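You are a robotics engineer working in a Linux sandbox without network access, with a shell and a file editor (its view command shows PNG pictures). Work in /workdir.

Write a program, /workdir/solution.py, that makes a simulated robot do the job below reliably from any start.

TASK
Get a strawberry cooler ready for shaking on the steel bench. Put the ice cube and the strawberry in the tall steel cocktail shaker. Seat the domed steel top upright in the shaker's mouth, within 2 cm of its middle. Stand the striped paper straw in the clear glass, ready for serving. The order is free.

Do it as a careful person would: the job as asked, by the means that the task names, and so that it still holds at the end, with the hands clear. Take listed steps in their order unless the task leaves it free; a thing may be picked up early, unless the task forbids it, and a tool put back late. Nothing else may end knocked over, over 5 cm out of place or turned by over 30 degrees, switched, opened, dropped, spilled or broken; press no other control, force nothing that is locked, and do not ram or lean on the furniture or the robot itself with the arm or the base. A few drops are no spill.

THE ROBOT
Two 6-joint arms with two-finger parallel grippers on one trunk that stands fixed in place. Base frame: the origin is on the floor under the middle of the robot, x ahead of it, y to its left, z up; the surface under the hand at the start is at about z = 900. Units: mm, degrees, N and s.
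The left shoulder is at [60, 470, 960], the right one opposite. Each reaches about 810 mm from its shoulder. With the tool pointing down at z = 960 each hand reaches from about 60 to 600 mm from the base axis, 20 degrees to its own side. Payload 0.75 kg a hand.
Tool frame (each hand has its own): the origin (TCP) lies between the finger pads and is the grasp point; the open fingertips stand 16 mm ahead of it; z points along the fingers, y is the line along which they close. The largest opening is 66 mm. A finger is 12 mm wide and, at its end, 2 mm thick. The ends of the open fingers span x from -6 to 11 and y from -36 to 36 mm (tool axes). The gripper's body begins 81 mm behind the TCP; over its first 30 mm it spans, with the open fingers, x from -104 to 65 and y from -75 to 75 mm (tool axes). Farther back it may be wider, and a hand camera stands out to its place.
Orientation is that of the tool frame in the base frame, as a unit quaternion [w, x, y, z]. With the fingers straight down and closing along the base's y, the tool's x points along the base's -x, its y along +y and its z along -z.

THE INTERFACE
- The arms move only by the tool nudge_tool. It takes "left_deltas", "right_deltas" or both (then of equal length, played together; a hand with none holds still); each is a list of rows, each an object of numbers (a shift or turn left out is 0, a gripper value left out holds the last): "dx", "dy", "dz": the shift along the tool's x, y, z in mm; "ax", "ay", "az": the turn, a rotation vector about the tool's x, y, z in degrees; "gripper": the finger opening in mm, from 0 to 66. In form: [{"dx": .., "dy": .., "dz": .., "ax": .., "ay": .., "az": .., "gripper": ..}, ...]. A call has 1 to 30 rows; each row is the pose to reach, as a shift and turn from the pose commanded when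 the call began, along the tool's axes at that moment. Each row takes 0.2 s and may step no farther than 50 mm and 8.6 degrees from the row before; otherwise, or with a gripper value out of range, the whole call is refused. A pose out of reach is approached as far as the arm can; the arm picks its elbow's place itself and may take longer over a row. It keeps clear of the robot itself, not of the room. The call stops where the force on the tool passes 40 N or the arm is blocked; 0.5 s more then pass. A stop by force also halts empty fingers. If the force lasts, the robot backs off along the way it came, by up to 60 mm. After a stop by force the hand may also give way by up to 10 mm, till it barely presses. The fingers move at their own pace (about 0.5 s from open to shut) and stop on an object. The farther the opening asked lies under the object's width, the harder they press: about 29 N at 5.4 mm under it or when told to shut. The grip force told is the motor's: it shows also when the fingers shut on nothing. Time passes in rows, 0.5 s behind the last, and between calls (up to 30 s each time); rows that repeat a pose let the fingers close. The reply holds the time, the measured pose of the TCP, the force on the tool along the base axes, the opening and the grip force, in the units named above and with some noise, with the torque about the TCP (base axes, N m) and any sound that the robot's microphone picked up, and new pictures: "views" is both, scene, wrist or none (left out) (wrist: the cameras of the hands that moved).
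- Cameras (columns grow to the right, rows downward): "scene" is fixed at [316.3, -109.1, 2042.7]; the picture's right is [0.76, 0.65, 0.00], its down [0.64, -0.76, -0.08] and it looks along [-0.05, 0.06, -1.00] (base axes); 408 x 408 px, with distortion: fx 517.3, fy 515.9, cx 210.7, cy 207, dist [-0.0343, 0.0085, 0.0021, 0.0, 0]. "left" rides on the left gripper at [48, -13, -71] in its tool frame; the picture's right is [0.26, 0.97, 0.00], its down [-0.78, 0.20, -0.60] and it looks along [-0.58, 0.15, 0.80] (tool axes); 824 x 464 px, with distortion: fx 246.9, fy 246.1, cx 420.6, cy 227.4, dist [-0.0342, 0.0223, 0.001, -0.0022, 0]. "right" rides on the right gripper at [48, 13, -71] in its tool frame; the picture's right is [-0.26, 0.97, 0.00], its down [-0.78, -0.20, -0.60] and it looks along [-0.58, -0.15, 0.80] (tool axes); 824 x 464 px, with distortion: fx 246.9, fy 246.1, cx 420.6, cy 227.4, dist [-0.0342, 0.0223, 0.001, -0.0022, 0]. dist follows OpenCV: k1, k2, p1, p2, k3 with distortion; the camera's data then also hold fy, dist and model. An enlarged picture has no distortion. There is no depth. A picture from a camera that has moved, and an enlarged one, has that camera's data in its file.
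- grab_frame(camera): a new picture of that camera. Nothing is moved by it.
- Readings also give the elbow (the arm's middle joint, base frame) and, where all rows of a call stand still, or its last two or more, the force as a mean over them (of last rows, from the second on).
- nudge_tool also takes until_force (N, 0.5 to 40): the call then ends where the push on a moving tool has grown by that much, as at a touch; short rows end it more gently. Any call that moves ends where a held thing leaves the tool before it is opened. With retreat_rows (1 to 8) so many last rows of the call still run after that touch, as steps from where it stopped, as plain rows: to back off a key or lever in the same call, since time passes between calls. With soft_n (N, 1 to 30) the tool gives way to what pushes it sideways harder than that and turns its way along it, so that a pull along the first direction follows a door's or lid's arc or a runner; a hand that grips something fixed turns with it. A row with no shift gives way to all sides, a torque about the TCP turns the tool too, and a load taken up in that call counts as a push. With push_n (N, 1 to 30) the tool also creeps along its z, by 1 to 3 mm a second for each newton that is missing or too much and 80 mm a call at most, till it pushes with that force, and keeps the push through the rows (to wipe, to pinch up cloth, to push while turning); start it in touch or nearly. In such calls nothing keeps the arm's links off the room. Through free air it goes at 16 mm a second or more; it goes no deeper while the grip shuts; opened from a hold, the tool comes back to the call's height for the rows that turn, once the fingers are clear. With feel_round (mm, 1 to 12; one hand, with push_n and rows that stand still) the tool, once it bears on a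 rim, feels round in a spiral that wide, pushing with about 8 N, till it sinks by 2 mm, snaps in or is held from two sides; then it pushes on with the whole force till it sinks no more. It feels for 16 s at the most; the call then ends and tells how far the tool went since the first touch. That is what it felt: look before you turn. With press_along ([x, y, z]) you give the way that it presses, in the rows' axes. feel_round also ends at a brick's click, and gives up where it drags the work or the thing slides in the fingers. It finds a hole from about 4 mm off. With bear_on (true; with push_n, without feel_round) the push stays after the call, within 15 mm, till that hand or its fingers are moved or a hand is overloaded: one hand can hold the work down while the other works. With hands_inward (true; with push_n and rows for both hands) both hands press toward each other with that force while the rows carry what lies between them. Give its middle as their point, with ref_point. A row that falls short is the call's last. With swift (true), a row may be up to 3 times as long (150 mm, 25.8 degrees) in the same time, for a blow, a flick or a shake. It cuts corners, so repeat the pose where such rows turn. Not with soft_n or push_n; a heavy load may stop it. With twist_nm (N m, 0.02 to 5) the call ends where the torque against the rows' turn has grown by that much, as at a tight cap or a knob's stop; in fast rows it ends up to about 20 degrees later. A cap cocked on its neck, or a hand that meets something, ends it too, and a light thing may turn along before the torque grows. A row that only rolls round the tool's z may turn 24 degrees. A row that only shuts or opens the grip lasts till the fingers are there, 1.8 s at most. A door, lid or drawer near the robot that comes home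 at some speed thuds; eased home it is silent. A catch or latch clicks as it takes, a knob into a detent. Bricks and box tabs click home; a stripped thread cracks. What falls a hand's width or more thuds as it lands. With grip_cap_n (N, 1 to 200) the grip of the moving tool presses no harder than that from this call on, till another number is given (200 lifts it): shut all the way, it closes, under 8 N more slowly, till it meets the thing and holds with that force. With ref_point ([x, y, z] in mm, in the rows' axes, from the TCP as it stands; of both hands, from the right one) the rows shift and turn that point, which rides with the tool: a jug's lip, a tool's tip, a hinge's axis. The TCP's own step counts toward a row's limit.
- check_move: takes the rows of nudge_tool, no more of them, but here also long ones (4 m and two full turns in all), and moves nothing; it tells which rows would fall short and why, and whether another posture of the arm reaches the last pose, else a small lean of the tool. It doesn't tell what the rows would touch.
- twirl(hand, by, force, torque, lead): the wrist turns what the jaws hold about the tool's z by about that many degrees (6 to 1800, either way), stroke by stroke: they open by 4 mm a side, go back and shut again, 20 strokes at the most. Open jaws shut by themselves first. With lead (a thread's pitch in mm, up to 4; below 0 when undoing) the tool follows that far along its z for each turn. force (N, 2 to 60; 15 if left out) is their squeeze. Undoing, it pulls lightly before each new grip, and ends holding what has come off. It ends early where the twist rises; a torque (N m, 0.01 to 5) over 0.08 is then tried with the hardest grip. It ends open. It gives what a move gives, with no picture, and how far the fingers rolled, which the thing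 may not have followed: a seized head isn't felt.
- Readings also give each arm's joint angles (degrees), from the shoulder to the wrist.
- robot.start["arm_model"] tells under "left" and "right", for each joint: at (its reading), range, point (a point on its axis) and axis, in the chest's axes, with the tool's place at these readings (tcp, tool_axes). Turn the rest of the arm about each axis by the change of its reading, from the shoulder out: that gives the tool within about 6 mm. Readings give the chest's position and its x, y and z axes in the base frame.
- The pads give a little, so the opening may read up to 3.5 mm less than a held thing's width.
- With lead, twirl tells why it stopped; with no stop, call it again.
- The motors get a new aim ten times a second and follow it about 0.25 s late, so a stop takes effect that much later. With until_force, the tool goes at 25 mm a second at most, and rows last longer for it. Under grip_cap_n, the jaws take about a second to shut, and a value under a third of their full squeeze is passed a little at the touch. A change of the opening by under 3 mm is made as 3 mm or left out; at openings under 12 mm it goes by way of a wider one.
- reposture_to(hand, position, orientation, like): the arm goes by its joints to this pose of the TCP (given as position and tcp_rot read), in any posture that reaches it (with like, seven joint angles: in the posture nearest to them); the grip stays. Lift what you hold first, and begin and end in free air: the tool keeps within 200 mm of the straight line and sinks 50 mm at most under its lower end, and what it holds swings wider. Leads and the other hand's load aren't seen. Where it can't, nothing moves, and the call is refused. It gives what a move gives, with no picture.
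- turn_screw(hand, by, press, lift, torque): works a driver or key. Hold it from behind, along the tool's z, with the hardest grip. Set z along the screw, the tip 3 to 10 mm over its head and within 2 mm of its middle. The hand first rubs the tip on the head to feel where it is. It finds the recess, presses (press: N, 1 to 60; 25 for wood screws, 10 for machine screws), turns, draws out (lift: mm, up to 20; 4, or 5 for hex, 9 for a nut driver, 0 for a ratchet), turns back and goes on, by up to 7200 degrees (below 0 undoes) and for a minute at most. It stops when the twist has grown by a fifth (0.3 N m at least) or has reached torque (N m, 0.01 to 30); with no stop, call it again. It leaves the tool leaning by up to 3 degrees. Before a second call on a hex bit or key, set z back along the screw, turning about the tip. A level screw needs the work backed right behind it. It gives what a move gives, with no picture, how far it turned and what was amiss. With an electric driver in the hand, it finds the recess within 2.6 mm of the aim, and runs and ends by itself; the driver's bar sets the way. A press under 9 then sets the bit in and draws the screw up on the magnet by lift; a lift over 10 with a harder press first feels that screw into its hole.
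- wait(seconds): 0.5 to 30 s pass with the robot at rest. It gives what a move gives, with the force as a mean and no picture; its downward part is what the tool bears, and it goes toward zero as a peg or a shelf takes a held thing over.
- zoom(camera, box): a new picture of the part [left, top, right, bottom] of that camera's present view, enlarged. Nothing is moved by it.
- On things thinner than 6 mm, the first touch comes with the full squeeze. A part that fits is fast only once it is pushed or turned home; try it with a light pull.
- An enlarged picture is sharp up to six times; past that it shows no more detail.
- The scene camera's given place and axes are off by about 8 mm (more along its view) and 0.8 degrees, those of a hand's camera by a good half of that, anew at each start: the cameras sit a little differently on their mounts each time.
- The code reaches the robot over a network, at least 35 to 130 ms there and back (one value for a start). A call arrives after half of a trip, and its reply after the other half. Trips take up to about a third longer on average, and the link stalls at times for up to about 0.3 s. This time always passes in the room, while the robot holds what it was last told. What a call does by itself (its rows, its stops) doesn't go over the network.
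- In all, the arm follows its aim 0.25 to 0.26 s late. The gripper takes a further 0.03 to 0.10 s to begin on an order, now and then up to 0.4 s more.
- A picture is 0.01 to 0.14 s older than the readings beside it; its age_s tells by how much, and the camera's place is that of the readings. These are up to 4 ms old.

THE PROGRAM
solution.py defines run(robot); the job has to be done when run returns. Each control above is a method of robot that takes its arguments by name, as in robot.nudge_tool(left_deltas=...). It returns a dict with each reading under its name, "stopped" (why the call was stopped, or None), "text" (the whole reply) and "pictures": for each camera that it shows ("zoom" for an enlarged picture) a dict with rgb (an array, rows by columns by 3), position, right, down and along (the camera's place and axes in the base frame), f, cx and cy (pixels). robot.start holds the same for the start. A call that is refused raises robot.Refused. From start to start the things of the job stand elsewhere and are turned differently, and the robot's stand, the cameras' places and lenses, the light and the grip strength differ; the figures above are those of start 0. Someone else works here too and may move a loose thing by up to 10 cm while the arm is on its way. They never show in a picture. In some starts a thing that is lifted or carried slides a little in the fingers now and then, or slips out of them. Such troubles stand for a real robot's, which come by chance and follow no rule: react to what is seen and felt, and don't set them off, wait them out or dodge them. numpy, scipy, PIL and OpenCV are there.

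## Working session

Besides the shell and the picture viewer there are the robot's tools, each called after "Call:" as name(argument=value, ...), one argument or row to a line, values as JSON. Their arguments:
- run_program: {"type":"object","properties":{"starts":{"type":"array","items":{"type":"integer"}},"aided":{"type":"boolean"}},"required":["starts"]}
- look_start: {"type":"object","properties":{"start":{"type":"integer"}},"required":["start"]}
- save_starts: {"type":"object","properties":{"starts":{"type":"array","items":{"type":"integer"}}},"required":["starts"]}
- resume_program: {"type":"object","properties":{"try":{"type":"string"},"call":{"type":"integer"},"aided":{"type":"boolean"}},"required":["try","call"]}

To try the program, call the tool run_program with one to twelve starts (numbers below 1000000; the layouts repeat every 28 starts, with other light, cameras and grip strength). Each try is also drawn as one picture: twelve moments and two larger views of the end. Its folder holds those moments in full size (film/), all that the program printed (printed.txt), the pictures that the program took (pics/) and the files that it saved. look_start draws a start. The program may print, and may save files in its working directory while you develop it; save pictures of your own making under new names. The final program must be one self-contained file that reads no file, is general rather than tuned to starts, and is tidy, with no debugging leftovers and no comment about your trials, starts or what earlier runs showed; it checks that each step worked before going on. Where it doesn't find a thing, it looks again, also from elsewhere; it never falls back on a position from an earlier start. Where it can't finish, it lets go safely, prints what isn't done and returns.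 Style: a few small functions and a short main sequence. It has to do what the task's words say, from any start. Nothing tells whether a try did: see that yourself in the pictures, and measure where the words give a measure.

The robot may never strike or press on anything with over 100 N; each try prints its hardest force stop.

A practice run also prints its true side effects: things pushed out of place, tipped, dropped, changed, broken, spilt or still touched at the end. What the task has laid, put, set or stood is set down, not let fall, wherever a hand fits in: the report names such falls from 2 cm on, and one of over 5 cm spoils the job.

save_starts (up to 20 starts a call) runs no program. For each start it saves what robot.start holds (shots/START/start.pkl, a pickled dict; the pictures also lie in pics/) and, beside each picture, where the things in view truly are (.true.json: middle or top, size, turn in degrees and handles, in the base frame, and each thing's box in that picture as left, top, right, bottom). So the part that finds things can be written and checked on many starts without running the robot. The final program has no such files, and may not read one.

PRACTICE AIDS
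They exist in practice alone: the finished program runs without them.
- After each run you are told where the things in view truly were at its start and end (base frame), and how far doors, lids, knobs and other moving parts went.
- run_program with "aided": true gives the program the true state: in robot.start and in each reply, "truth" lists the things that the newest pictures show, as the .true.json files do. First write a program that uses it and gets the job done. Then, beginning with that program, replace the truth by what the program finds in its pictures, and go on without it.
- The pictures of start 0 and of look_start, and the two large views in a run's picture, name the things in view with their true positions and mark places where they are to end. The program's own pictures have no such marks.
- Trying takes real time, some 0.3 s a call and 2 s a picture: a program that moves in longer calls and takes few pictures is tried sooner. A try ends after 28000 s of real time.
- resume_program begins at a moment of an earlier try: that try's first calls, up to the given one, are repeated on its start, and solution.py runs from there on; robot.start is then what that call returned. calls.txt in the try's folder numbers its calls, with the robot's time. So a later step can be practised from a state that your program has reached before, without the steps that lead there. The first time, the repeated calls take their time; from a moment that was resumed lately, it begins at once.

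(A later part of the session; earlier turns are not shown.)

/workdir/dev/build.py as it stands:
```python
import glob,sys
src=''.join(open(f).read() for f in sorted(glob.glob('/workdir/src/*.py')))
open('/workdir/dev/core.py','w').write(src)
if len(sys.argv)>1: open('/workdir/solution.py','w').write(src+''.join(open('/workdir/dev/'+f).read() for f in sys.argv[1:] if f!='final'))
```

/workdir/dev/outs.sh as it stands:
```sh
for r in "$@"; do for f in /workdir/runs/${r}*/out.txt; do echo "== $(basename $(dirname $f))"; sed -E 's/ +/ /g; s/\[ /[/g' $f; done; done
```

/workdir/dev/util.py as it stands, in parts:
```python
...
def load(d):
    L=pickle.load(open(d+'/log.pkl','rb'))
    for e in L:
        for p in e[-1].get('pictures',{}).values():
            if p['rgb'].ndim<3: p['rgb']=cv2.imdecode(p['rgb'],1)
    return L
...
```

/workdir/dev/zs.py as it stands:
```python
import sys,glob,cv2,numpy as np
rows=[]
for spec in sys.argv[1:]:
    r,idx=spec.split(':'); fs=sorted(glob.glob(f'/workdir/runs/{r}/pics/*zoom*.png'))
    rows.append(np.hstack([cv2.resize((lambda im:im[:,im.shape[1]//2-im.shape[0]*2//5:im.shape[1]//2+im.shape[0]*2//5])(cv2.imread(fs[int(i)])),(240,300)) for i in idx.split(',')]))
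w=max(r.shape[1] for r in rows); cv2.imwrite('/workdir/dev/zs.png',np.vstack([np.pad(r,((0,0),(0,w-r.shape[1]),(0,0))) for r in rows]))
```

Call:
resume_program(
  try="073_start1003",
  call=153,
  aided=true,
)

```text
start 1003: the program ran to its end; ended at 433 s after 90 calls; force stops 0; side effects: shaker lid is still touched; picture: runs/084_start1003/film.png
truly, at the start (base frame, mm): ice cube middle [472.0, -241.0, 912.0], turned 97.0 degrees; cocktail shaker middle [581.0, -8.0, 971.0], turned -87.0 degrees; hulled strawberry middle [500.0, 99.0, 916.0], turned -115.0 degrees; shaker top middle [538.0, -152.0, 946.0], turned -96.0 degrees; paper straw middle [475.0, 56.0, 904.0], turned -90.0 degrees; water glass top [617.0, 178.0, 912.0], turned -136.0 degrees; probe thermometer middle [591.0, 450.0, 909.0], turned -90.0 degrees; microwave door middle [704.0, 366.0, 1051.0], turned to -0.0 degrees (shut 0.0, open 100.0); mini oven temperature dial middle [734.0, -492.0, 1093.0], turned to 0.0 degrees (shut 0.0, open 270.0)
truly, at the end (base frame, mm): cocktail shaker middle [581.0, -10.0, 971.0], turned -86.0 degrees; hulled strawberry middle [500.0, 99.0, 916.0], turned -115.0 degrees; shaker top middle [581.0, -9.0, 1079.0], turned -73.0 degrees; paper straw middle [475.0, 56.0, 904.0], turned -90.0 degrees; water glass top [617.0, 178.0, 912.0], turned -136.0 degrees; microwave time dial middle [677.0, 121.0, 1057.0], turned to 0.0 degrees (shut 0.0, open 330.0); microwave start button middle [686.0, 99.0, 950.0], slid to -0.0 (shut 0.0, open 2.0); microwave stop button middle [686.0, 143.0, 950.0], slid to -0.0 (shut 0.0, open 2.0); water glass middle [617.0, 178.0, 949.0], turned -136.0 degrees; mini oven door middle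 [749.0, -272.0, 1044.0], turned to -0.0 degrees (shut 0.0, open 88.0); microwave door middle [704.0, 366.0, 1051.0], turned to -0.0 degrees (shut 0.0, open 100.0)
truly, parts that move: microwave door turns from 0 (shut) to 100 (open) degrees: -0 at the start, -0 to -0 on the way, -0 at the end; mini oven temperature dial turns from 0 (shut) to 270 (open) degrees: 0 at the start, 0 to 0 on the way, 0 at the end; microwave time dial turns from 0 (shut) to 330 (open) degrees: 0 at the start, 0 to 0 on the way, 0 at the end; microwave start button slides from 0 (shut) to 2 (open) mm: -0 at the start, -0 to -0 on the way, -0 at the end; microwave stop button slides from 0 (shut) to 2 (open) mm: -0 at the start, -0 to -0 on the way, -0 at the end; mini oven door turns from 0 (shut) to 88 (open) degrees: -0 at the start, -0 to -0 on the way, -0 at the end
```

Call:
resume_program(
  try="073_start1002",
  call=163,
  aided=true,
)

```text
start 1002: the program ran to its end; ended at 442 s after 57 calls; force stops 0; side effects: shaker lid is still touched; picture: runs/085_start1002/film.png
truly, at the start (base frame, mm): ice cube middle [503.0, -298.0, 912.0], turned 46.0 degrees; cocktail shaker middle [602.0, -129.0, 971.0], turned -62.0 degrees; hulled strawberry middle [443.0, -169.0, 916.0], turned -154.0 degrees; shaker top middle [609.0, -360.0, 946.0], turned 21.0 degrees; paper straw middle [489.0, 16.0, 904.0], turned -93.0 degrees; water glass top [540.0, 161.0, 912.0], turned -40.0 degrees; probe thermometer middle [625.0, 404.0, 909.0], turned -93.0 degrees; mini oven temperature dial middle [720.0, -544.0, 1093.0], turned to 0.0 degrees (shut 0.0, open 270.0)
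truly, at the end (base frame, mm): ice cube middle [503.0, -298.0, 912.0], turned 46.0 degrees; cocktail shaker middle [601.0, -132.0, 971.0], turned -62.0 degrees; hulled strawberry middle [443.0, -169.0, 916.0], turned -154.0 degrees; shaker top middle [600.0, -131.0, 1080.0], turned 11.0 degrees; paper straw middle [489.0, 16.0, 904.0], turned -93.0 degrees; water glass top [540.0, 161.0, 912.0], turned -40.0 degrees; microwave time dial middle [694.0, 71.0, 1057.0], turned to 0.0 degrees (shut 0.0, open 330.0); mini oven door middle [746.0, -325.0, 1044.0], turned to -0.0 degrees (shut 0.0, open 88.0); microwave start button middle [702.0, 49.0, 950.0], slid to -0.0 (shut 0.0, open 2.0); microwave stop button middle [704.0, 93.0, 950.0], slid to -0.0 (shut 0.0, open 2.0); water glass middle [540.0, 161.0, 949.0], turned -40.0 degrees; mini oven temperature dial middle [720.0, -544.0, 1093.0], turned to 0.0 degrees (shut 0.0, open 270.0); mini oven timer dial middle [720.0, -544.0, 994.0], turned to 0.0 degrees (shut 0.0, open 270.0)
truly, parts that move: mini oven temperature dial turns from 0 (shut) to 270 (open) degrees: 0 at the start, 0 to 0 on the way, 0 at the end; microwave time dial turns from 0 (shut) to 330 (open) degrees: 0 at the start, 0 to 0 on the way, 0 at the end; mini oven door turns from 0 (shut) to 88 (open) degrees: -0 at the start, -0 to -0 on the way, -0 at the end; microwave start button slides from 0 (shut) to 2 (open) mm: -0 at the start, -0 to -0 on the way, -0 at the end; microwave stop button slides from 0 (shut) to 2 (open) mm: -0 at the start, -0 to -0 on the way, -0 at the end; mini oven timer dial turns from 0 (shut) to 270 (open) degrees: 0 at the start, 0 to 0 on the way, 0 at the end
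```

Call:
resume_program(
  try="073_start1018",
  call=177,
  aided=true,
)

```text
start 1018: the program ran to its end; ended at 451 s after 77 calls; force stops 0; side effects: shaker lid is still touched; picture: runs/086_start1018/film.png
truly, at the start (base frame, mm): ice cube middle [327.0, -143.0, 912.0], turned 128.0 degrees; cocktail shaker middle [433.0, -130.0, 971.0], turned 95.0 degrees; hulled strawberry middle [287.0, -62.0, 916.0], turned -65.0 degrees; shaker top middle [331.0, -285.0, 946.0], turned -168.0 degrees; paper straw middle [312.0, 51.0, 904.0], turned -89.0 degrees; water glass top [358.0, 193.0, 912.0], turned -74.0 degrees; probe thermometer middle [416.0, 449.0, 909.0], turned -89.0 degrees; microwave door middle [531.0, 368.0, 1051.0], turned to 0.0 degrees (shut 0.0, open 100.0); mini oven temperature dial middle [587.0, -489.0, 1093.0], turned to 0.0 degrees (shut 0.0, open 270.0); mini oven timer dial middle [587.0, -489.0, 994.0], turned to 0.0 degrees (shut 0.0, open 270.0); water glass middle [358.0, 193.0, 949.0], turned -74.0 degrees; mini oven door middle [596.0, -268.0, 1044.0], turned to -0.0 degrees (shut 0.0, open 88.0); microwave time dial middle [512.0, 123.0, 1057.0], turned to 0.0 degrees (shut 0.0, open 330.0); microwave stop button middle [520.0, 145.0, 950.0], slid to -0.0 (shut 0.0, open 2.0); soup bowl middle [351.0, 847.0, 926.0], turned -87.0 degrees
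truly, at the end (base frame, mm): ice cube middle [327.0, -143.0, 912.0], turned 128.0 degrees; cocktail shaker middle [434.0, -125.0, 971.0], turned 95.0 degrees; hulled strawberry middle [287.0, -62.0, 916.0], turned -65.0 degrees; shaker top middle [434.0, -124.0, 1079.0], turned 177.0 degrees; paper straw middle [312.0, 51.0, 904.0], turned -89.0 degrees; water glass top [358.0, 193.0, 912.0], turned -74.0 degrees; mini oven door middle [596.0, -268.0, 1044.0], turned to -0.0 degrees (shut 0.0, open 88.0); microwave time dial middle [512.0, 123.0, 1057.0], turned to 0.0 degrees (shut 0.0, open 330.0); microwave start button middle [521.0, 101.0, 950.0], slid to -0.0 (shut 0.0, open 2.0); water glass middle [358.0, 193.0, 949.0], turned -74.0 degrees; microwave stop button middle [520.0, 145.0, 950.0], slid to -0.0 (shut 0.0, open 2.0); mini oven temperature dial middle [587.0, -489.0, 1093.0], turned to 0.0 degrees (shut 0.0, open 270.0); mini oven timer dial middle [587.0, -489.0, 994.0], turned to 0.0 degrees (shut 0.0, open 270.0)
truly, parts that move: microwave door turns from 0 (shut) to 100 (open) degrees: 0 at the start, 0 to 0 on the way, 0 at the end; mini oven temperature dial turns from 0 (shut) to 270 (open) degrees: 0 at the start, 0 to 0 on the way, 0 at the end; mini oven timer dial turns from 0 (shut) to 270 (open) degrees: 0 at the start, 0 to 0 on the way, 0 at the end; mini oven door turns from 0 (shut) to 88 (open) degrees: -0 at the start, -0 to -0 on the way, -0 at the end; microwave time dial turns from 0 (shut) to 330 (open) degrees: 0 at the start, 0 to 0 on the way, 0 at the end; microwave stop button slides from 0 (shut) to 2 (open) mm: -0 at the start, -0 to -0 on the way, -0 at the end; microwave start button slides from 0 (shut) to 2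 (open) mm: -0 at the start, -0 to -0 on the way, -0 at the end; microwave turntable turns from 0 (shut) to 90 (open) degrees: 0 at the start, 0 to 0 on the way, 0 at the end
```

```bash
cd /workdir && sh dev/outs.sh 083 084 2>/dev/null
```

```text
== 083_start2017
e3.5 fr9: 0.5/8 0.5/7 0.8/9 0.8/8 0.7/10 0.6/8 0.6/10 0.6/11 xy0.1 [-4 -3 118] t1/0 m[0 0] t1
e3.5 fr7: 1.3/10 1.5/12 1.5/13 1.6/13 xy0.2 [2 -3 117] t1/0 m[-1 -1] t1
e3.5 fr6: 0.4/1 0.6/8 0.9/4 1.9/9 xy2.4 [2 3 115] t1/1 m[-1 1] t2
e2.2 fr9: -2.0/-2 -2.9/2 -2.9/7 0.4/7 1.8/9 2.1/9 2.6/9 2.7/10 3.0/10 xy1.5 [-1 -1 115] t3/0 | FIRM d11.1 [0 1 107] t0/0 moved [-2 0 0]
== 084_start1003
e3.5 fr2: 0.8/2 0.9/3 0.6/2 0.8/3 0.7/3 1.0/3 0.9/2 xy1.0 [2 -1 117] t2/0 m[-1 -2] t1
e3.5 fr3: 0.0/1 -0.0/2 -0.2/4 -0.1/1 -0.2/2 -0.2/3 -0.2/4 -0.2/4 -0.0/2 xy1.3 [-3 5 118] t1/0 m[-1 -2] t0
e3.5 fr2: 0.4/1 0.2/3 0.2/3 0.2/4 0.4/3 0.4/3 0.7/3 xy1.8 [-2 -3 117] t0/1 m[-1 -2] t2
e2.2 fr5: 0.2/4 0.4/2 1.0/5 1.2/1 2.7/6 4.9/7 xy1.0 [1 1 113] t2/0 | FIRM d9.7 [0 1 108] t1/0 moved [0 -2 0]
```

```bash
cd /workdir && sh dev/outs.sh 085 086 2>/dev/null
```

```text
== 085_start1002
e3.5 fr6: 0.4/5 0.5/5 0.6/6 0.7/7 0.9/6 0.9/7 0.7/8 0.6/7 xy0.6 [0 -4 117] t1/0 m[0 0] t1
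e3.5 fr6: 1.0/11 1.0/10 1.1/12 1.4/12 xy0.3 [3 1 116] t2/0 m[0 -3] t2
e3.5 fr6: -1.8/-1 -1.6/4 -2.0/4 0.8/8 1.5/7 3.7/10 xy2.3 [0 1 114] t1/1 | FIRM d9.1 [-1 1 109] t2/0 moved [-1 -3 0]
== 086_start1018
e3.5 fr10: -1.0/8 -0.5/10 -0.6/10 -0.6/11 -0.7/11 -0.4/12 xy0.8 [-4 -2 118] t1/0 m[0 0] t2
e3.5 fr8: 0.8/12 0.9/12 0.9/12 1.2/13 xy1.9 [4 -1 116] t2/1 m[0 0] t1
e3.5 fr10: -1.0/10 -0.9/9 -0.8/10 -0.6/11 -0.5/11 -0.4/12 -0.4/12 xy0.6 [-1 4 118] t2/0 m[0 0] t1
e2.2 fr8: 1.9/8 4.0/10 xy0.7 [0 0 113] t1/0 | FIRM d9.6 [0 1 108] t1/0 moved [1 -1 0]
```

```bash
cd /workdir && python3 dev/build.py final && awk 'length>120' solution.py | wc -l; diff dev/final_082.py solution.py; cp solution.py dev/final_087.py; rm -rf dev/src_087; cp -r src dev/src_087; md5sum solution.py
```

```text
0
575c575
<         self.force = norm(reply[self.side + '_ft_force'])
---
>         self.force = reply[self.side + '_ft_force']
1120c1120
<         options.append((cost + 40 * sum(turns < 5) + sum(turns[:1]) / 2, pose))
---
>         options.append((cost + 40 * sum(turns < 5) + sum(turns[-1:]) ** 2 / 5, pose))
1147c1147,1150
<     """Steers the top down into the mouth in small steps; False if it catches on the rim."""
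---
>     """Steers the top down into the mouth in small steps; False if it catches on the rim.
> 
>     The joints' friction holds the tool back too, so a catch has to show as more force than in free air.
>     """
1151a1155
>     friction = 0
1153a1158
>         friction = max(friction, arm.force[2] * (gap()[2] < -0.5))
1156,1158c1161,1163
<     for aim in np.arange(gap()[2] + 1.5, 10, 1.5):
<         arm.creep(UP * -1.5)
<         if not aim - 4.5 < gap()[2] < 3.5:
---
>     for aim in np.arange(gap()[2] + 1.5, 12, 1.5):
>         arm.creep(np.r_[0.3 * gap()[:2], -1.5])
>         if gap()[2] > 3.5 or gap()[2] < aim - 4.5 and arm.force[2] > friction + 2:
1169c1174
<         if arm.force > 33 and depth < aim - 12 or PLUG - 1.2 < depth < aim - 6:
---
>         if norm(arm.force) > 33 and depth < aim - 12 or PLUG - 1.2 < depth < aim - 6:
b5ee991853ed3bdb60c64b28bedc28ce  solution.py
```

Call:
run_program(
  starts=[3008,3009,3010,3011,3012,3013,3014,3015],
)

```text
start 3008: the program ran to its end; ended at 474 s after 245 calls; force stops 0; side effects: none; picture: runs/087_start3008/film.png
truly, at the start (base frame, mm): ice cube middle [289.0, -159.0, 912.0], turned -119.0 degrees; cocktail shaker middle [361.0, -56.0, 971.0], turned -98.0 degrees; hulled strawberry middle [286.0, -58.0, 916.0], turned 7.0 degrees; shaker top middle [335.0, -336.0, 946.0], turned 80.0 degrees; paper straw middle [289.0, 21.0, 904.0], turned -89.0 degrees; water glass top [366.0, 150.0, 912.0], turned 175.0 degrees; probe thermometer middle [398.0, 418.0, 909.0], turned -89.0 degrees; mini oven temperature dial middle [558.0, -521.0, 1093.0], turned to 0.0 degrees (shut 0.0, open 270.0); microwave door middle [512.0, 336.0, 1051.0], turned to 0.0 degrees (shut 0.0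, open 100.0); mini oven timer dial middle [558.0, -521.0, 994.0], turned to 0.0 degrees (shut 0.0, open 270.0); mini oven door middle [570.0, -301.0, 1044.0], turned to -0.0 degrees (shut 0.0, open 88.0); water glass middle [366.0, 150.0, 949.0], turned 175.0 degrees; soup bowl middle [338.0, 817.0, 926.0], turned -88.0 degrees; microwave time dial middle [490.0, 91.0, 1057.0], turned to 0.0 degrees (shut 0.0, open 330.0)
truly, at the end (base frame, mm): cocktail shaker middle [361.0, -55.0, 971.0], turned -98.0 degrees; shaker top middle [361.0, -55.0, 1078.0], turned 99.0 degrees; paper straw middle [342.0, 167.0, 1000.0], turned 61.0 degrees; water glass top [366.0, 150.0, 912.0], turned 175.0 degrees; probe thermometer middle [398.0, 418.0, 909.0], turned -89.0 degrees; microwave door middle [512.0, 336.0, 1051.0], turned to 0.0 degrees (shut 0.0, open 100.0); mini oven temperature dial middle [558.0, -521.0, 1093.0], turned to 0.0 degrees (shut 0.0, open 270.0); mini oven door middle [570.0, -301.0, 1044.0], turned to -0.0 degrees (shut 0.0, open 88.0); water glass middle [366.0, 150.0, 949.0], turned 175.0 degrees; mini oven timer dial middle [558.0, -521.0, 994.0], turned to 0.0 degrees (shut 0.0, open 270.0); microwave time dial middle [490.0, 91.0, 1057.0], turned to 0.0 degrees (shut 0.0, open 330.0); microwave stop button middle [499.0, 113.0, 950.0], slid to -0.0 (shut 0.0, open 2.0)
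truly, parts that move: mini oven temperature dial turns from 0 (shut) to 270 (open) degrees: 0 at the start, 0 to 0 on the way, 0 at the end; microwave door turns from 0 (shut) to 100 (open) degrees: 0 at the start, 0 to 0 on the way, 0 at the end; mini oven timer dial turns from 0 (shut) to 270 (open) degrees: 0 at the start, 0 to 0 on the way, 0 at the end; mini oven door turns from 0 (shut) to 88 (open) degrees: -0 at the start, -0 to -0 on the way, -0 at the end; microwave time dial turns from 0 (shut) to 330 (open) degrees: 0 at the start, 0 to 0 on the way, 0 at the end; microwave stop button slides from 0 (shut) to 2 (open) mm: -0 at the start, -0 to -0 on the way, -0 at the end; microwave start button slides from 0 (shut) to 2 (open) mm: -0 at the start, -0 to -0 on the way, -0 at the end; microwave turntable turns from 0 (shut) to 90 (open) degrees: 0 at the start, 0 to 0 on the way, 0 at the end

start 3009: the program ran to its end; ended at 538 s after 284 calls; force stops 0; side effects: none; picture: runs/087_start3009/film.png
truly, at the start (base frame, mm): ice cube middle [333.0, -18.0, 912.0], turned 110.0 degrees; cocktail shaker middle [509.0, -82.0, 971.0], turned -109.0 degrees; hulled strawberry middle [341.0, -164.0, 916.0], turned -104.0 degrees; shaker top middle [474.0, -223.0, 946.0], turned 93.0 degrees; paper straw middle [377.0, 55.0, 904.0], turned -91.0 degrees; water glass top [442.0, 156.0, 912.0], turned 108.0 degrees; probe thermometer middle [497.0, 448.0, 909.0], turned -91.0 degrees; mini oven temperature dial middle [631.0, -495.0, 1093.0], turned to 0.0 degrees (shut 0.0, open 270.0); microwave door middle [609.0, 363.0, 1051.0], turned to 0.0 degrees (shut 0.0, open 100.0); mini oven timer dial middle [631.0, -495.0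, 994.0], turned to 0.0 degrees (shut 0.0, open 270.0); water glass middle [442.0, 156.0, 949.0], turned 108.0 degrees; mini oven door middle [649.0, -275.0, 1044.0], turned to -0.0 degrees (shut 0.0, open 88.0)
truly, at the end (base frame, mm): cocktail shaker middle [510.0, -81.0, 971.0], turned -108.0 degrees; shaker top middle [510.0, -81.0, 1078.0], turned 86.0 degrees; paper straw middle [415.0, 170.0, 998.0], turned 82.0 degrees; water glass top [442.0, 156.0, 912.0], turned 108.0 degrees; probe thermometer middle [497.0, 448.0, 909.0], turned -91.0 degrees; microwave door middle [609.0, 363.0, 1051.0], turned to 0.0 degrees (shut 0.0, open 100.0); water glass middle [442.0, 156.0, 949.0], turned 108.0 degrees; mini oven temperature dial middle [631.0, -495.0, 1093.0], turned to 0.0 degrees (shut 0.0, open 270.0); mini oven timer dial middle [631.0, -495.0, 994.0], turned to 0.0 degrees (shut 0.0, open 270.0); mini oven door middle [649.0, -275.0, 1044.0], turned to -0.0 degrees (shut 0.0, open 88.0)
truly, parts that move: mini oven temperature dial turns from 0 (shut) to 270 (open) degrees: 0 at the start, 0 to 0 on the way, 0 at the end; microwave door turns from 0 (shut) to 100 (open) degrees: 0 at the start, 0 to 0 on the way, 0 at the end; mini oven timer dial turns from 0 (shut) to 270 (open) degrees: 0 at the start, 0 to 0 on the way, 0 at the end; mini oven door turns from 0 (shut) to 88 (open) degrees: -0 at the start, -0 to -0 on the way, -0 at the end; microwave time dial turns from 0 (shut) to 330 (open) degrees: 0 at the start, 0 to 0 on the way, 0 at the end; microwave start button slides from 0 (shut) to 2 (open) mm: -0 at the start, -0 to -0 on the way, -0 at the end; microwave stop button slides from 0 (shut) to 2 (open) mm: -0 at the start, -0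 to -0 on the way, -0 at the end; microwave turntable turns from 0 (shut) to 90 (open) degrees: 0 at the start, 0 to 0 on the way, 0 at the end

start 3010: the program ran to its end; ended at 2546 s after 967 calls; force stops 0; side effects: none; picture: runs/087_start3010/film.png
truly, at the start (base frame, mm): ice cube middle [389.0, -231.0, 912.0], turned -56.0 degrees; cocktail shaker middle [418.0, -54.0, 971.0], turned -119.0 degrees; hulled strawberry middle [311.0, -54.0, 916.0], turned -57.0 degrees; shaker top middle [476.0, -331.0, 946.0], turned -56.0 degrees; paper straw middle [334.0, 53.0, 904.0], turned -89.0 degrees; water glass top [388.0, 115.0, 912.0], turned 5.0 degrees; probe thermometer middle [444.0, 449.0, 909.0], turned -89.0 degrees; microwave door middle [558.0, 366.0, 1051.0], turned to 0.0 degrees (shut 0.0, open 100.0); mini oven temperature dial middle [602.0, -491.0, 1093.0], turned to 0.0 degrees (shut 0.0, open 270.0); mini oven timer dial middle [602.0, -491.0, 994.0], turned to 0.0 degrees (shut 0.0, open 270.0); mini oven door middle [614.0, -270.0, 1044.0], turned to -0.0 degrees (shut 0.0, open 88.0); water glass middle [388.0, 115.0, 949.0], turned 5.0 degrees; microwave time dial middle [535.0, 122.0, 1057.0], turned to 0.0 degrees (shut 0.0, open 330.0)
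truly, at the end (base frame, mm): cocktail shaker middle [419.0, -54.0, 971.0], turned -119.0 degrees; hulled strawberry middle [403.0, -49.0, 947.0], turned -81.0 degrees; shaker top middle [497.0, -411.0, 946.0], turned -54.0 degrees; paper straw middle [365.0, 135.0, 999.0], turned 53.0 degrees; water glass top [388.0, 115.0, 912.0], turned 5.0 degrees; probe thermometer middle [444.0, 449.0, 909.0], turned -89.0 degrees; microwave door middle [558.0, 366.0, 1051.0], turned to 0.0 degrees (shut 0.0, open 100.0); mini oven temperature dial middle [602.0, -491.0, 1093.0], turned to 0.0 degrees (shut 0.0, open 270.0); water glass middle [388.0, 115.0, 949.0], turned 5.0 degrees; mini oven timer dial middle [602.0, -491.0, 994.0], turned to 0.0 degrees (shut 0.0, open 270.0); mini oven door middle [614.0, -270.0, 1044.0], turned to -0.0 degrees (shut 0.0, open 88.0); microwave time dial middle [535.0, 122.0, 1057.0], turned to 0.0 degrees (shut 0.0, open 330.0); microwave stop button middle [544.0, 144.0, 950.0], slid to -0.0 (shut 0.0, open 2.0)
truly, parts that move: microwave door turns from 0 (shut) to 100 (open) degrees: 0 at the start, 0 to 0 on the way, 0 at the end; mini oven temperature dial turns from 0 (shut) to 270 (open) degrees: 0 at the start, 0 to 0 on the way, 0 at the end; mini oven timer dial turns from 0 (shut) to 270 (open) degrees: 0 at the start, 0 to 0 on the way, 0 at the end; mini oven door turns from 0 (shut) to 88 (open) degrees: -0 at the start, -0 to -0 on the way, -0 at the end; microwave time dial turns from 0 (shut) to 330 (open) degrees: 0 at the start, 0 to 0 on the way, 0 at the end; microwave start button slides from 0 (shut) to 2 (open) mm: -0 at the start, -0 to -0 on the way, -0 at the end; microwave stop button slides from 0 (shut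) to 2 (open) mm: -0 at the start, -0 to -0 on the way, -0 at the end; microwave turntable turns from 0 (shut) to 90 (open) degrees: 0 at the start, 0 to 0 on the way, 0 at the end
trouble: the top did not stay in sight
trouble: the top did not stay in sight
trouble: the top did not stay in sight
trouble: the top did not stay in sight
not done: seat the top

start 3011: the program ran to its end; ended at 694 s after 379 calls; force stops 0; side effects: none; picture: runs/087_start3011/film.png
truly, at the start (base frame, mm): ice cube middle [474.0, -166.0, 912.0], turned 19.0 degrees; cocktail shaker middle [500.0, -78.0, 971.0], turned 14.0 degrees; hulled strawberry middle [412.0, -75.0, 916.0], turned -174.0 degrees; shaker top middle [380.0, -217.0, 946.0], turned -177.0 degrees; paper straw middle [383.0, 17.0, 904.0], turned -93.0 degrees; water glass top [444.0, 127.0, 912.0], turned -15.0 degrees; probe thermometer middle [516.0, 407.0, 909.0], turned -93.0 degrees; mini oven temperature dial middle [620.0, -540.0, 1093.0], turned to 0.0 degrees (shut 0.0, open 270.0); mini oven timer dial middle [620.0, -540.0, 994.0], turned to 0.0 degrees (shut 0.0, open 270.0); microwave door middle [625.0, 318.0, 1051.0], turned to 0.0 degrees (shut 0.0, open 100.0); mini oven door middle [644.0, -321.0, 1044.0], turned to -0.0 degrees (shut 0.0, open 88.0); water glass middle [444.0, 127.0, 949.0], turned -15.0 degrees
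truly, at the end (base frame, mm): cocktail shaker middle [492.0, -101.0, 971.0], turned 13.0 degrees; shaker top middle [492.0, -101.0, 1079.0], turned 171.0 degrees; paper straw middle [429.0, 153.0, 998.0], turned 16.0 degrees; water glass top [444.0, 127.0, 912.0], turned -15.0 degrees; probe thermometer middle [516.0, 407.0, 909.0], turned -93.0 degrees; microwave door middle [625.0, 318.0, 1051.0], turned to 0.0 degrees (shut 0.0, open 100.0); mini oven temperature dial middle [620.0, -540.0, 1093.0], turned to 0.0 degrees (shut 0.0, open 270.0); water glass middle [444.0, 127.0, 949.0], turned -15.0 degrees; mini oven door middle [644.0, -321.0, 1044.0], turned to -0.0 degrees (shut 0.0, open 88.0); mini oven timer dial middle [620.0, -540.0, 994.0], turned to 0.0 degrees (shut 0.0, open 270.0)
truly, parts that move: mini oven temperature dial turns from 0 (shut) to 270 (open) degrees: 0 at the start, 0 to 0 on the way, 0 at the end; mini oven timer dial turns from 0 (shut) to 270 (open) degrees: 0 at the start, 0 to 0 on the way, 0 at the end; microwave door turns from 0 (shut) to 100 (open) degrees: 0 at the start, 0 to 0 on the way, 0 at the end; mini oven door turns from 0 (shut) to 88 (open) degrees: -0 at the start, -0 to -0 on the way, -0 at the end; microwave time dial turns from 0 (shut) to 330 (open) degrees: 0 at the start, 0 to 0 on the way, 0 at the end; microwave start button slides from 0 (shut) to 2 (open) mm: -0 at the start, -0 to -0 on the way, -0 at the end; microwave stop button slides from 0 (shut) to 2 (open) mm: -0 at the start, -0 to -0 on the way, -0 at the end; microwave turntable turns from 0 (shut) to 90 (open) degrees: 0 at the start, 0 to 0 on the way, 0 at the end
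trouble: the top is not down in the mouth

start 3012: the program ran to its end; ended at 477 s after 236 calls; force stops 0; side effects: none; picture: runs/087_start3012/film.png
truly, at the start (base frame, mm): ice cube middle [281.0, -225.0, 912.0], turned 5.0 degrees; cocktail shaker middle [372.0, -196.0, 971.0], turned -92.0 degrees; hulled strawberry middle [295.0, -100.0, 916.0], turned 150.0 degrees; shaker top middle [304.0, -329.0, 946.0], turned 167.0 degrees; paper straw middle [329.0, -50.0, 904.0], turned -96.0 degrees; water glass top [418.0, 39.0, 912.0], turned 23.0 degrees; probe thermometer middle [482.0, 331.0, 909.0], turned -96.0 degrees; microwave door middle [586.0, 236.0, 1051.0], turned to 0.0 degrees (shut 0.0, open 100.0); soup bowl middle [467.0, 735.0, 926.0], turned -95.0 degrees; microwave time dial middle [536.0, -4.0, 1057.0], turned to 0.0 degrees (shut 0.0, open 330.0); mini oven door middle [571.0, -403.0, 1044.0], turned to -0.0 degrees (shut 0.0, open 88.0); water glass middle [418.0, 39.0, 949.0], turned 23.0 degrees; microwave start button middle [543.0, -27.0, 950.0], slid to -0.0 (shut 0.0, open 2.0)
truly, at the end (base frame, mm): cocktail shaker middle [371.0, -197.0, 971.0], turned -91.0 degrees; shaker top middle [371.0, -197.0, 1078.0], turned 175.0 degrees; paper straw middle [407.0, 67.0, 998.0], turned 14.0 degrees; water glass top [418.0, 39.0, 912.0], turned 23.0 degrees; probe thermometer middle [482.0, 331.0, 909.0], turned -96.0 degrees; mini oven door middle [571.0, -403.0, 1044.0], turned to -0.0 degrees (shut 0.0, open 88.0); mini oven temperature dial middle [535.0, -620.0, 1093.0], turned to 0.0 degrees (shut 0.0, open 270.0); microwave door middle [586.0, 236.0, 1051.0], turned to 0.0 degrees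 (shut 0.0, open 100.0); mini oven timer dial middle [535.0, -620.0, 994.0], turned to 0.0 degrees (shut 0.0, open 270.0)
truly, parts that move: microwave door turns from 0 (shut) to 100 (open) degrees: 0 at the start, 0 to 0 on the way, 0 at the end; microwave time dial turns from 0 (shut) to 330 (open) degrees: 0 at the start, 0 to 0 on the way, 0 at the end; mini oven door turns from 0 (shut) to 88 (open) degrees: -0 at the start, -0 to -0 on the way, -0 at the end; microwave start button slides from 0 (shut) to 2 (open) mm: -0 at the start, -0 to -0 on the way, -0 at the end; microwave stop button slides from 0 (shut) to 2 (open) mm: -0 at the start, -0 to -0 on the way, -0 at the end; mini oven temperature dial turns from 0 (shut) to 270 (open) degrees: 0 at the start, 0 to 0 on the way, 0 at the end; mini oven timer dial turns from 0 (shut) to 270 (open) degrees: 0 at the start, 0 to 0 on the way, 0 at the end; microwave turntable turns from 0 (shut) to 90 (open) degrees: 0 at the start, 0 to 0 on the way, 0 at the end

start 3013: the program ran to its end; ended at 496 s after 247 calls; force stops 0; side effects: none; picture: runs/087_start3013/film.png
truly, at the start (base frame, mm): ice cube middle [450.0, -252.0, 912.0], turned 134.0 degrees; cocktail shaker middle [508.0, -4.0, 971.0], turned -173.0 degrees; hulled strawberry middle [426.0, -20.0, 916.0], turned -113.0 degrees; shaker top middle [523.0, -254.0, 946.0], turned 5.0 degrees; paper straw middle [357.0, 51.0, 904.0], turned -85.0 degrees; water glass top [437.0, 164.0, 912.0], turned -16.0 degrees; probe thermometer middle [437.0, 454.0, 909.0], turned -85.0 degrees; microwave door middle [557.0, 380.0, 1051.0], turned to 0.0 degrees (shut 0.0, open 100.0); mini oven temperature dial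 middle [665.0, -471.0, 1093.0], turned to 0.0 degrees (shut 0.0, open 270.0); mini oven timer dial middle [665.0, -471.0, 994.0], turned to 0.0 degrees (shut 0.0, open 270.0); water glass middle [437.0, 164.0, 949.0], turned -16.0 degrees; microwave time dial middle [552.0, 134.0, 1057.0], turned to 0.0 degrees (shut 0.0, open 330.0); mini oven door middle [660.0, -251.0, 1044.0], turned to -0.0 degrees (shut 0.0, open 88.0)
truly, at the end (base frame, mm): cocktail shaker middle [508.0, -4.0, 971.0], turned -173.0 degrees; shaker top middle [508.0, -4.0, 1078.0], turned 1.0 degrees; paper straw middle [408.0, 172.0, 999.0], turned 77.0 degrees; water glass top [437.0, 164.0, 912.0], turned -16.0 degrees; probe thermometer middle [437.0, 454.0, 909.0], turned -85.0 degrees; microwave door middle [557.0, 380.0, 1051.0], turned to 0.0 degrees (shut 0.0, open 100.0); water glass middle [437.0, 164.0, 949.0], turned -16.0 degrees; microwave time dial middle [552.0, 134.0, 1057.0], turned to 0.0 degrees (shut 0.0, open 330.0); mini oven temperature dial middle [665.0, -471.0, 1093.0], turned to 0.0 degrees (shut 0.0, open 270.0); microwave stop button middle [560.0, 157.0, 950.0], slid to -0.0 (shut 0.0, open 2.0)
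truly, parts that move: microwave door turns from 0 (shut) to 100 (open) degrees: 0 at the start, 0 to 0 on the way, 0 at the end; mini oven temperature dial turns from 0 (shut) to 270 (open) degrees: 0 at the start, 0 to 0 on the way, 0 at the end; mini oven timer dial turns from 0 (shut) to 270 (open) degrees: 0 at the start, 0 to 0 on the way, 0 at the end; microwave time dial turns from 0 (shut) to 330 (open) degrees: 0 at the start, 0 to 0 on the way, 0 at the end; mini oven door turns from 0 (shut) to 88 (open) degrees: -0 at the start, -0 to -0 on the way, -0 at the end; microwave start button slides from 0 (shut) to 2 (open) mm: -0 at the start, -0 to -0 on the way, -0 at the end; microwave stop button slides from 0 (shut) to 2 (open) mm: -0 at the start, -0 to -0 on the way, -0 at the end; microwave turntable turns from 0 (shut) to 90 (open) degrees: 0 at the start, 0 to 0 on the way, 0 at the end

start 3014: the program ran to its end; ended at 626 s after 311 calls; force stops 0; side effects: none; picture: runs/087_start3014/film.png
truly, at the start (base frame, mm): ice cube middle [363.0, -318.0, 912.0], turned -47.0 degrees; cocktail shaker middle [542.0, -103.0, 971.0], turned -95.0 degrees; hulled strawberry middle [469.0, -82.0, 916.0], turned 92.0 degrees; shaker top middle [470.0, -216.0, 946.0], turned -175.0 degrees; paper straw middle [412.0, 1.0, 904.0], turned -96.0 degrees; water glass top [555.0, 134.0, 912.0], turned 76.0 degrees; mini oven temperature dial middle [614.0, -570.0, 1093.0], turned to 0.0 degrees (shut 0.0, open 270.0); probe thermometer middle [568.0, 382.0, 909.0], turned -96.0 degrees; mini oven timer dial middle [614.0, -570.0, 994.0], turned to 0.0 degrees (shut 0.0, open 270.0); mini oven door middle [652.0, -353.0,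 1044.0], turned to -0.0 degrees (shut 0.0, open 88.0); microwave door middle [671.0, 286.0, 1051.0], turned to 0.0 degrees (shut 0.0, open 100.0)
truly, at the end (base frame, mm): cocktail shaker middle [548.0, -103.0, 971.0], turned -106.0 degrees; shaker top middle [548.0, -103.0, 1078.0], turned 140.0 degrees; paper straw middle [526.0, 141.0, 998.0], turned 66.0 degrees; water glass top [555.0, 134.0, 912.0], turned 76.0 degrees; probe thermometer middle [568.0, 382.0, 909.0], turned -96.0 degrees; mini oven temperature dial middle [614.0, -570.0, 1093.0], turned to 0.0 degrees (shut 0.0, open 270.0); mini oven door middle [652.0, -353.0, 1044.0], turned to -0.0 degrees (shut 0.0, open 88.0); mini oven timer dial middle [614.0, -570.0, 994.0], turned to 0.0 degrees (shut 0.0, open 270.0)
truly, parts that move: mini oven temperature dial turns from 0 (shut) to 270 (open) degrees: 0 at the start, 0 to 0 on the way, 0 at the end; mini oven timer dial turns from 0 (shut) to 270 (open) degrees: 0 at the start, 0 to 0 on the way, 0 at the end; mini oven door turns from 0 (shut) to 88 (open) degrees: -0 at the start, -0 to -0 on the way, -0 at the end; microwave door turns from 0 (shut) to 100 (open) degrees: 0 at the start, 0 to 0 on the way, 0 at the end; microwave time dial turns from 0 (shut) to 330 (open) degrees: 0 at the start, 0 to 0 on the way, 0 at the end; microwave start button slides from 0 (shut) to 2 (open) mm: -0 at the start, -0 to -0 on the way, -0 at the end; microwave stop button slides from 0 (shut) to 2 (open) mm: -0 at the start, -0 to -0 on the way, -0 at the end; microwave turntable turns from 0 (shut) to 90 (open) degrees: 0 at the start, 0 to 0 on the way, 0 at the end

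start 3015: the program ran to its end; ended at 473 s after 236 calls; force stops 0; side effects: none; picture: runs/087_start3015/film.png
truly, at the start (base frame, mm): ice cube middle [368.0, -211.0, 912.0], turned -155.0 degrees; cocktail shaker middle [519.0, -182.0, 971.0], turned -172.0 degrees; hulled strawberry middle [433.0, -165.0, 916.0], turned -46.0 degrees; shaker top middle [485.0, -344.0, 946.0], turned -84.0 degrees; paper straw middle [418.0, -29.0, 904.0], turned -97.0 degrees; water glass top [516.0, 119.0, 912.0], turned -116.0 degrees; probe thermometer middle [579.0, 349.0, 909.0], turned -97.0 degrees
truly, at the end (base frame, mm): cocktail shaker middle [519.0, -182.0, 971.0], turned -171.0 degrees; shaker top middle [520.0, -182.0, 1078.0], turned -53.0 degrees; paper straw middle [504.0, 147.0, 999.0], turned 33.0 degrees; water glass top [516.0, 119.0, 912.0], turned -116.0 degrees; probe thermometer middle [579.0, 349.0, 909.0], turned -97.0 degrees; mini oven door middle [653.0, -386.0, 1044.0], turned to -0.0 degrees (shut 0.0, open 88.0); water glass middle [516.0, 119.0, 949.0], turned -116.0 degrees; mini oven timer dial middle [612.0, -603.0, 994.0], turned to 0.0 degrees (shut 0.0, open 270.0)
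truly, parts that move: mini oven door turns from 0 (shut) to 88 (open) degrees: -0 at the start, -0 to -0 on the way, -0 at the end; microwave time dial turns from 0 (shut) to 330 (open) degrees: 0 at the start, 0 to 0 on the way, 0 at the end; microwave start button slides from 0 (shut) to 2 (open) mm: -0 at the start, -0 to -0 on the way, -0 at the end; mini oven timer dial turns from 0 (shut) to 270 (open) degrees: 0 at the start, 0 to 0 on the way, 0 at the end; microwave stop button slides from 0 (shut) to 2 (open) mm: -0 at the start, -0 to -0 on the way, -0 at the end; mini oven temperature dial turns from 0 (shut) to 270 (open) degrees: 0 at the start, 0 to 0 on the way, 0 at the end; microwave door turns from 0 (shut) to 100 (open) degrees: 0 at the start, 0 to 0 on the way, 0 at the end; microwave turntable turns from 0 (shut) to 90 (open) degrees: 0 at the start, 0 to 0 on the way, 0 at the end
```

```bash
cd /workdir; awk '$1>=128 && $1<=200' runs/087_start3010/calls.txt | awk '{printf "%s:%s ",$1,substr($4,1,1)}'; echo; python3 - <<'E'
import glob,json,numpy as np,cv2
fs=sorted(glob.glob('/workdir/runs/087_start3010/pics/*.json'),key=lambda f:int(f.split('/')[-1].split('_')[0]))
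for f in fs[36:64]:
    j=json.load(open(f)); print(f.split('/')[-1][:-5],np.int32(j['position']),np.round(j['along'],1),end='; ')
E
python3 dev/zs.py 087_start3011:3,6,9,12,15 087_start3011:18,21,24 087_start3014:3,6,9,12,15
```

```text
128:g 129:n 130:n 131:g 132:n 133:n 134:g 135:n 136:g 137:n 138:g 139:n 140:g 141:n 142:g 143:n 144:g 145:n 146:g 147:n 148:n 149:g 150:n 151:n 152:n 153:n 154:g 155:n 156:g 157:n 158:g 159:n 160:g 161:n 162:g 163:n 164:g 165:n 166:g 167:n 168:g 169:n 170:n 171:g 172:n 173:n 174:g 175:n 176:g 177:n 178:g 179:n 180:g 181:n 182:g 183:n 184:g 185:n 186:g 187:n 188:n 189:g 190:n 191:n 192:n 193:n 194:g 195:n 196:g 197:n 198:g 199:n 200:g 
131_zoom [ 422  -63 1197] [ 0.4 -0.2 -0.9]; 136_right [ 305 -331 1101] [ 1.  -0.1 -0.3]; 138_right [ 355 -328 1048] [ 1.  -0.1 -0.2]; 140_right [ 263 -167 1257] [ 0.5 -0.2 -0.8]; 142_right [ 125 -180 1133] [ 0.9  0.5 -0.2]; 145_right [ 322 -400 1137] [ 0.3  0.9 -0.2]; 147_right [ 142  -51 1144] [ 0.9 -0.1 -0.4]; 149_right [ 219 -230 1189] [ 0.7  0.4 -0.6]; 152_right [ 288 -199 1149] [ 0.2  0.9 -0.3]; 154_right [ 338 -207 1203] [ 0.4  0.2 -0.9]; 158_right [ 344  -78 1219] [ 0.2  0.2 -1. ]; 161_left [ 248  152 1262] [ 0.5  0.2 -0.8]; 163_left [ 117  142 1135] [ 0.8 -0.5 -0.2]; 166_left [ 315  364 1140] [ 0.4 -0.9 -0.1]; 168_left [ 136   24 1146] [ 0.9  0.1 -0.4]; 170_left [ 212  191 1184] [ 0.7 -0.4 -0.6]; 172_left [ 282  161 1147] [ 0.2 -0.9 -0.3]; 175_left [ 332  173 1203] [ 0.4 -0.3 -0.9]; 178_left [ 340   42 1221] [ 0.2 -0.2 -1. ]; 184_right [ 330 -354 1101] [ 0.9 -0.4 -0.3]; 186_right [ 265 -167 1257] [ 0.5 -0.2 -0.8]; 188_right [ 125 -182 1132] [ 0.9  0.5 -0.2]; 190_right [ 320 -399 1139] [ 0.4  0.9 -0.2]; 193_right [ 143  -52 1146] [ 0.9 -0.1 -0.4]; 195_right [ 219 -229 1187] [ 0.7  0.4 -0.6]; 197_right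 [ 289 -199 1148] [ 0.2  0.9 -0.3]; 199_right [ 338 -208 1203] [ 0.4  0.2 -0.9]; 203_right [ 343  -77 1220] [ 0.2  0.2 -1. ]; 
```

View /workdir/dev/zs.png

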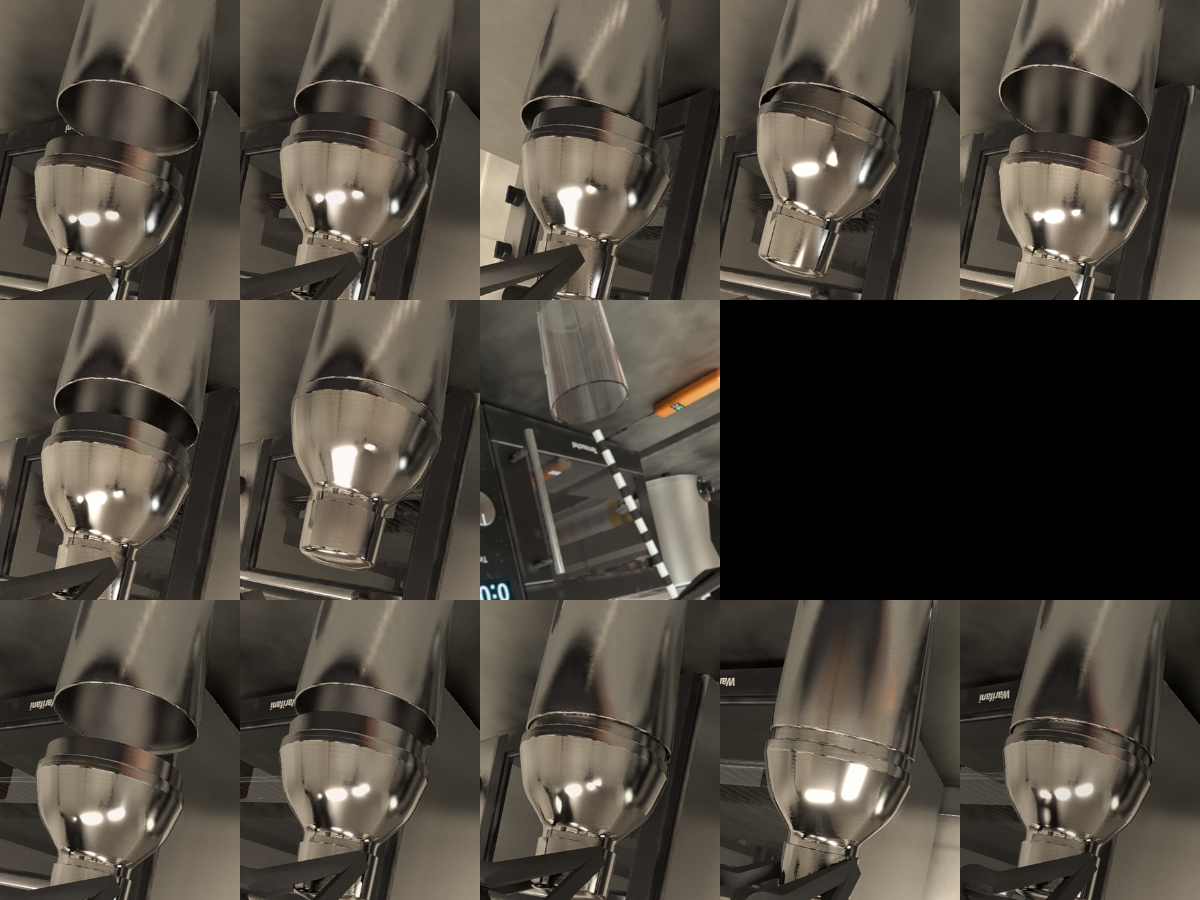

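```bash
cd /workdir && python3 dev/build.py trace.py && python3 - <<'E'
import cv2,numpy as np
d='/workdir/runs/087_start3010/pics/'
ims=[cv2.resize(cv2.imread(d+n+'.png'),(618,348)) for n in ('138_right','140_right','147_right','184_right')]
cv2.imwrite('/workdir/dev/zs.png',np.vstack([np.hstack(ims[:2]),np.hstack(ims[2:])]))
E
```

```text
(no output)
```

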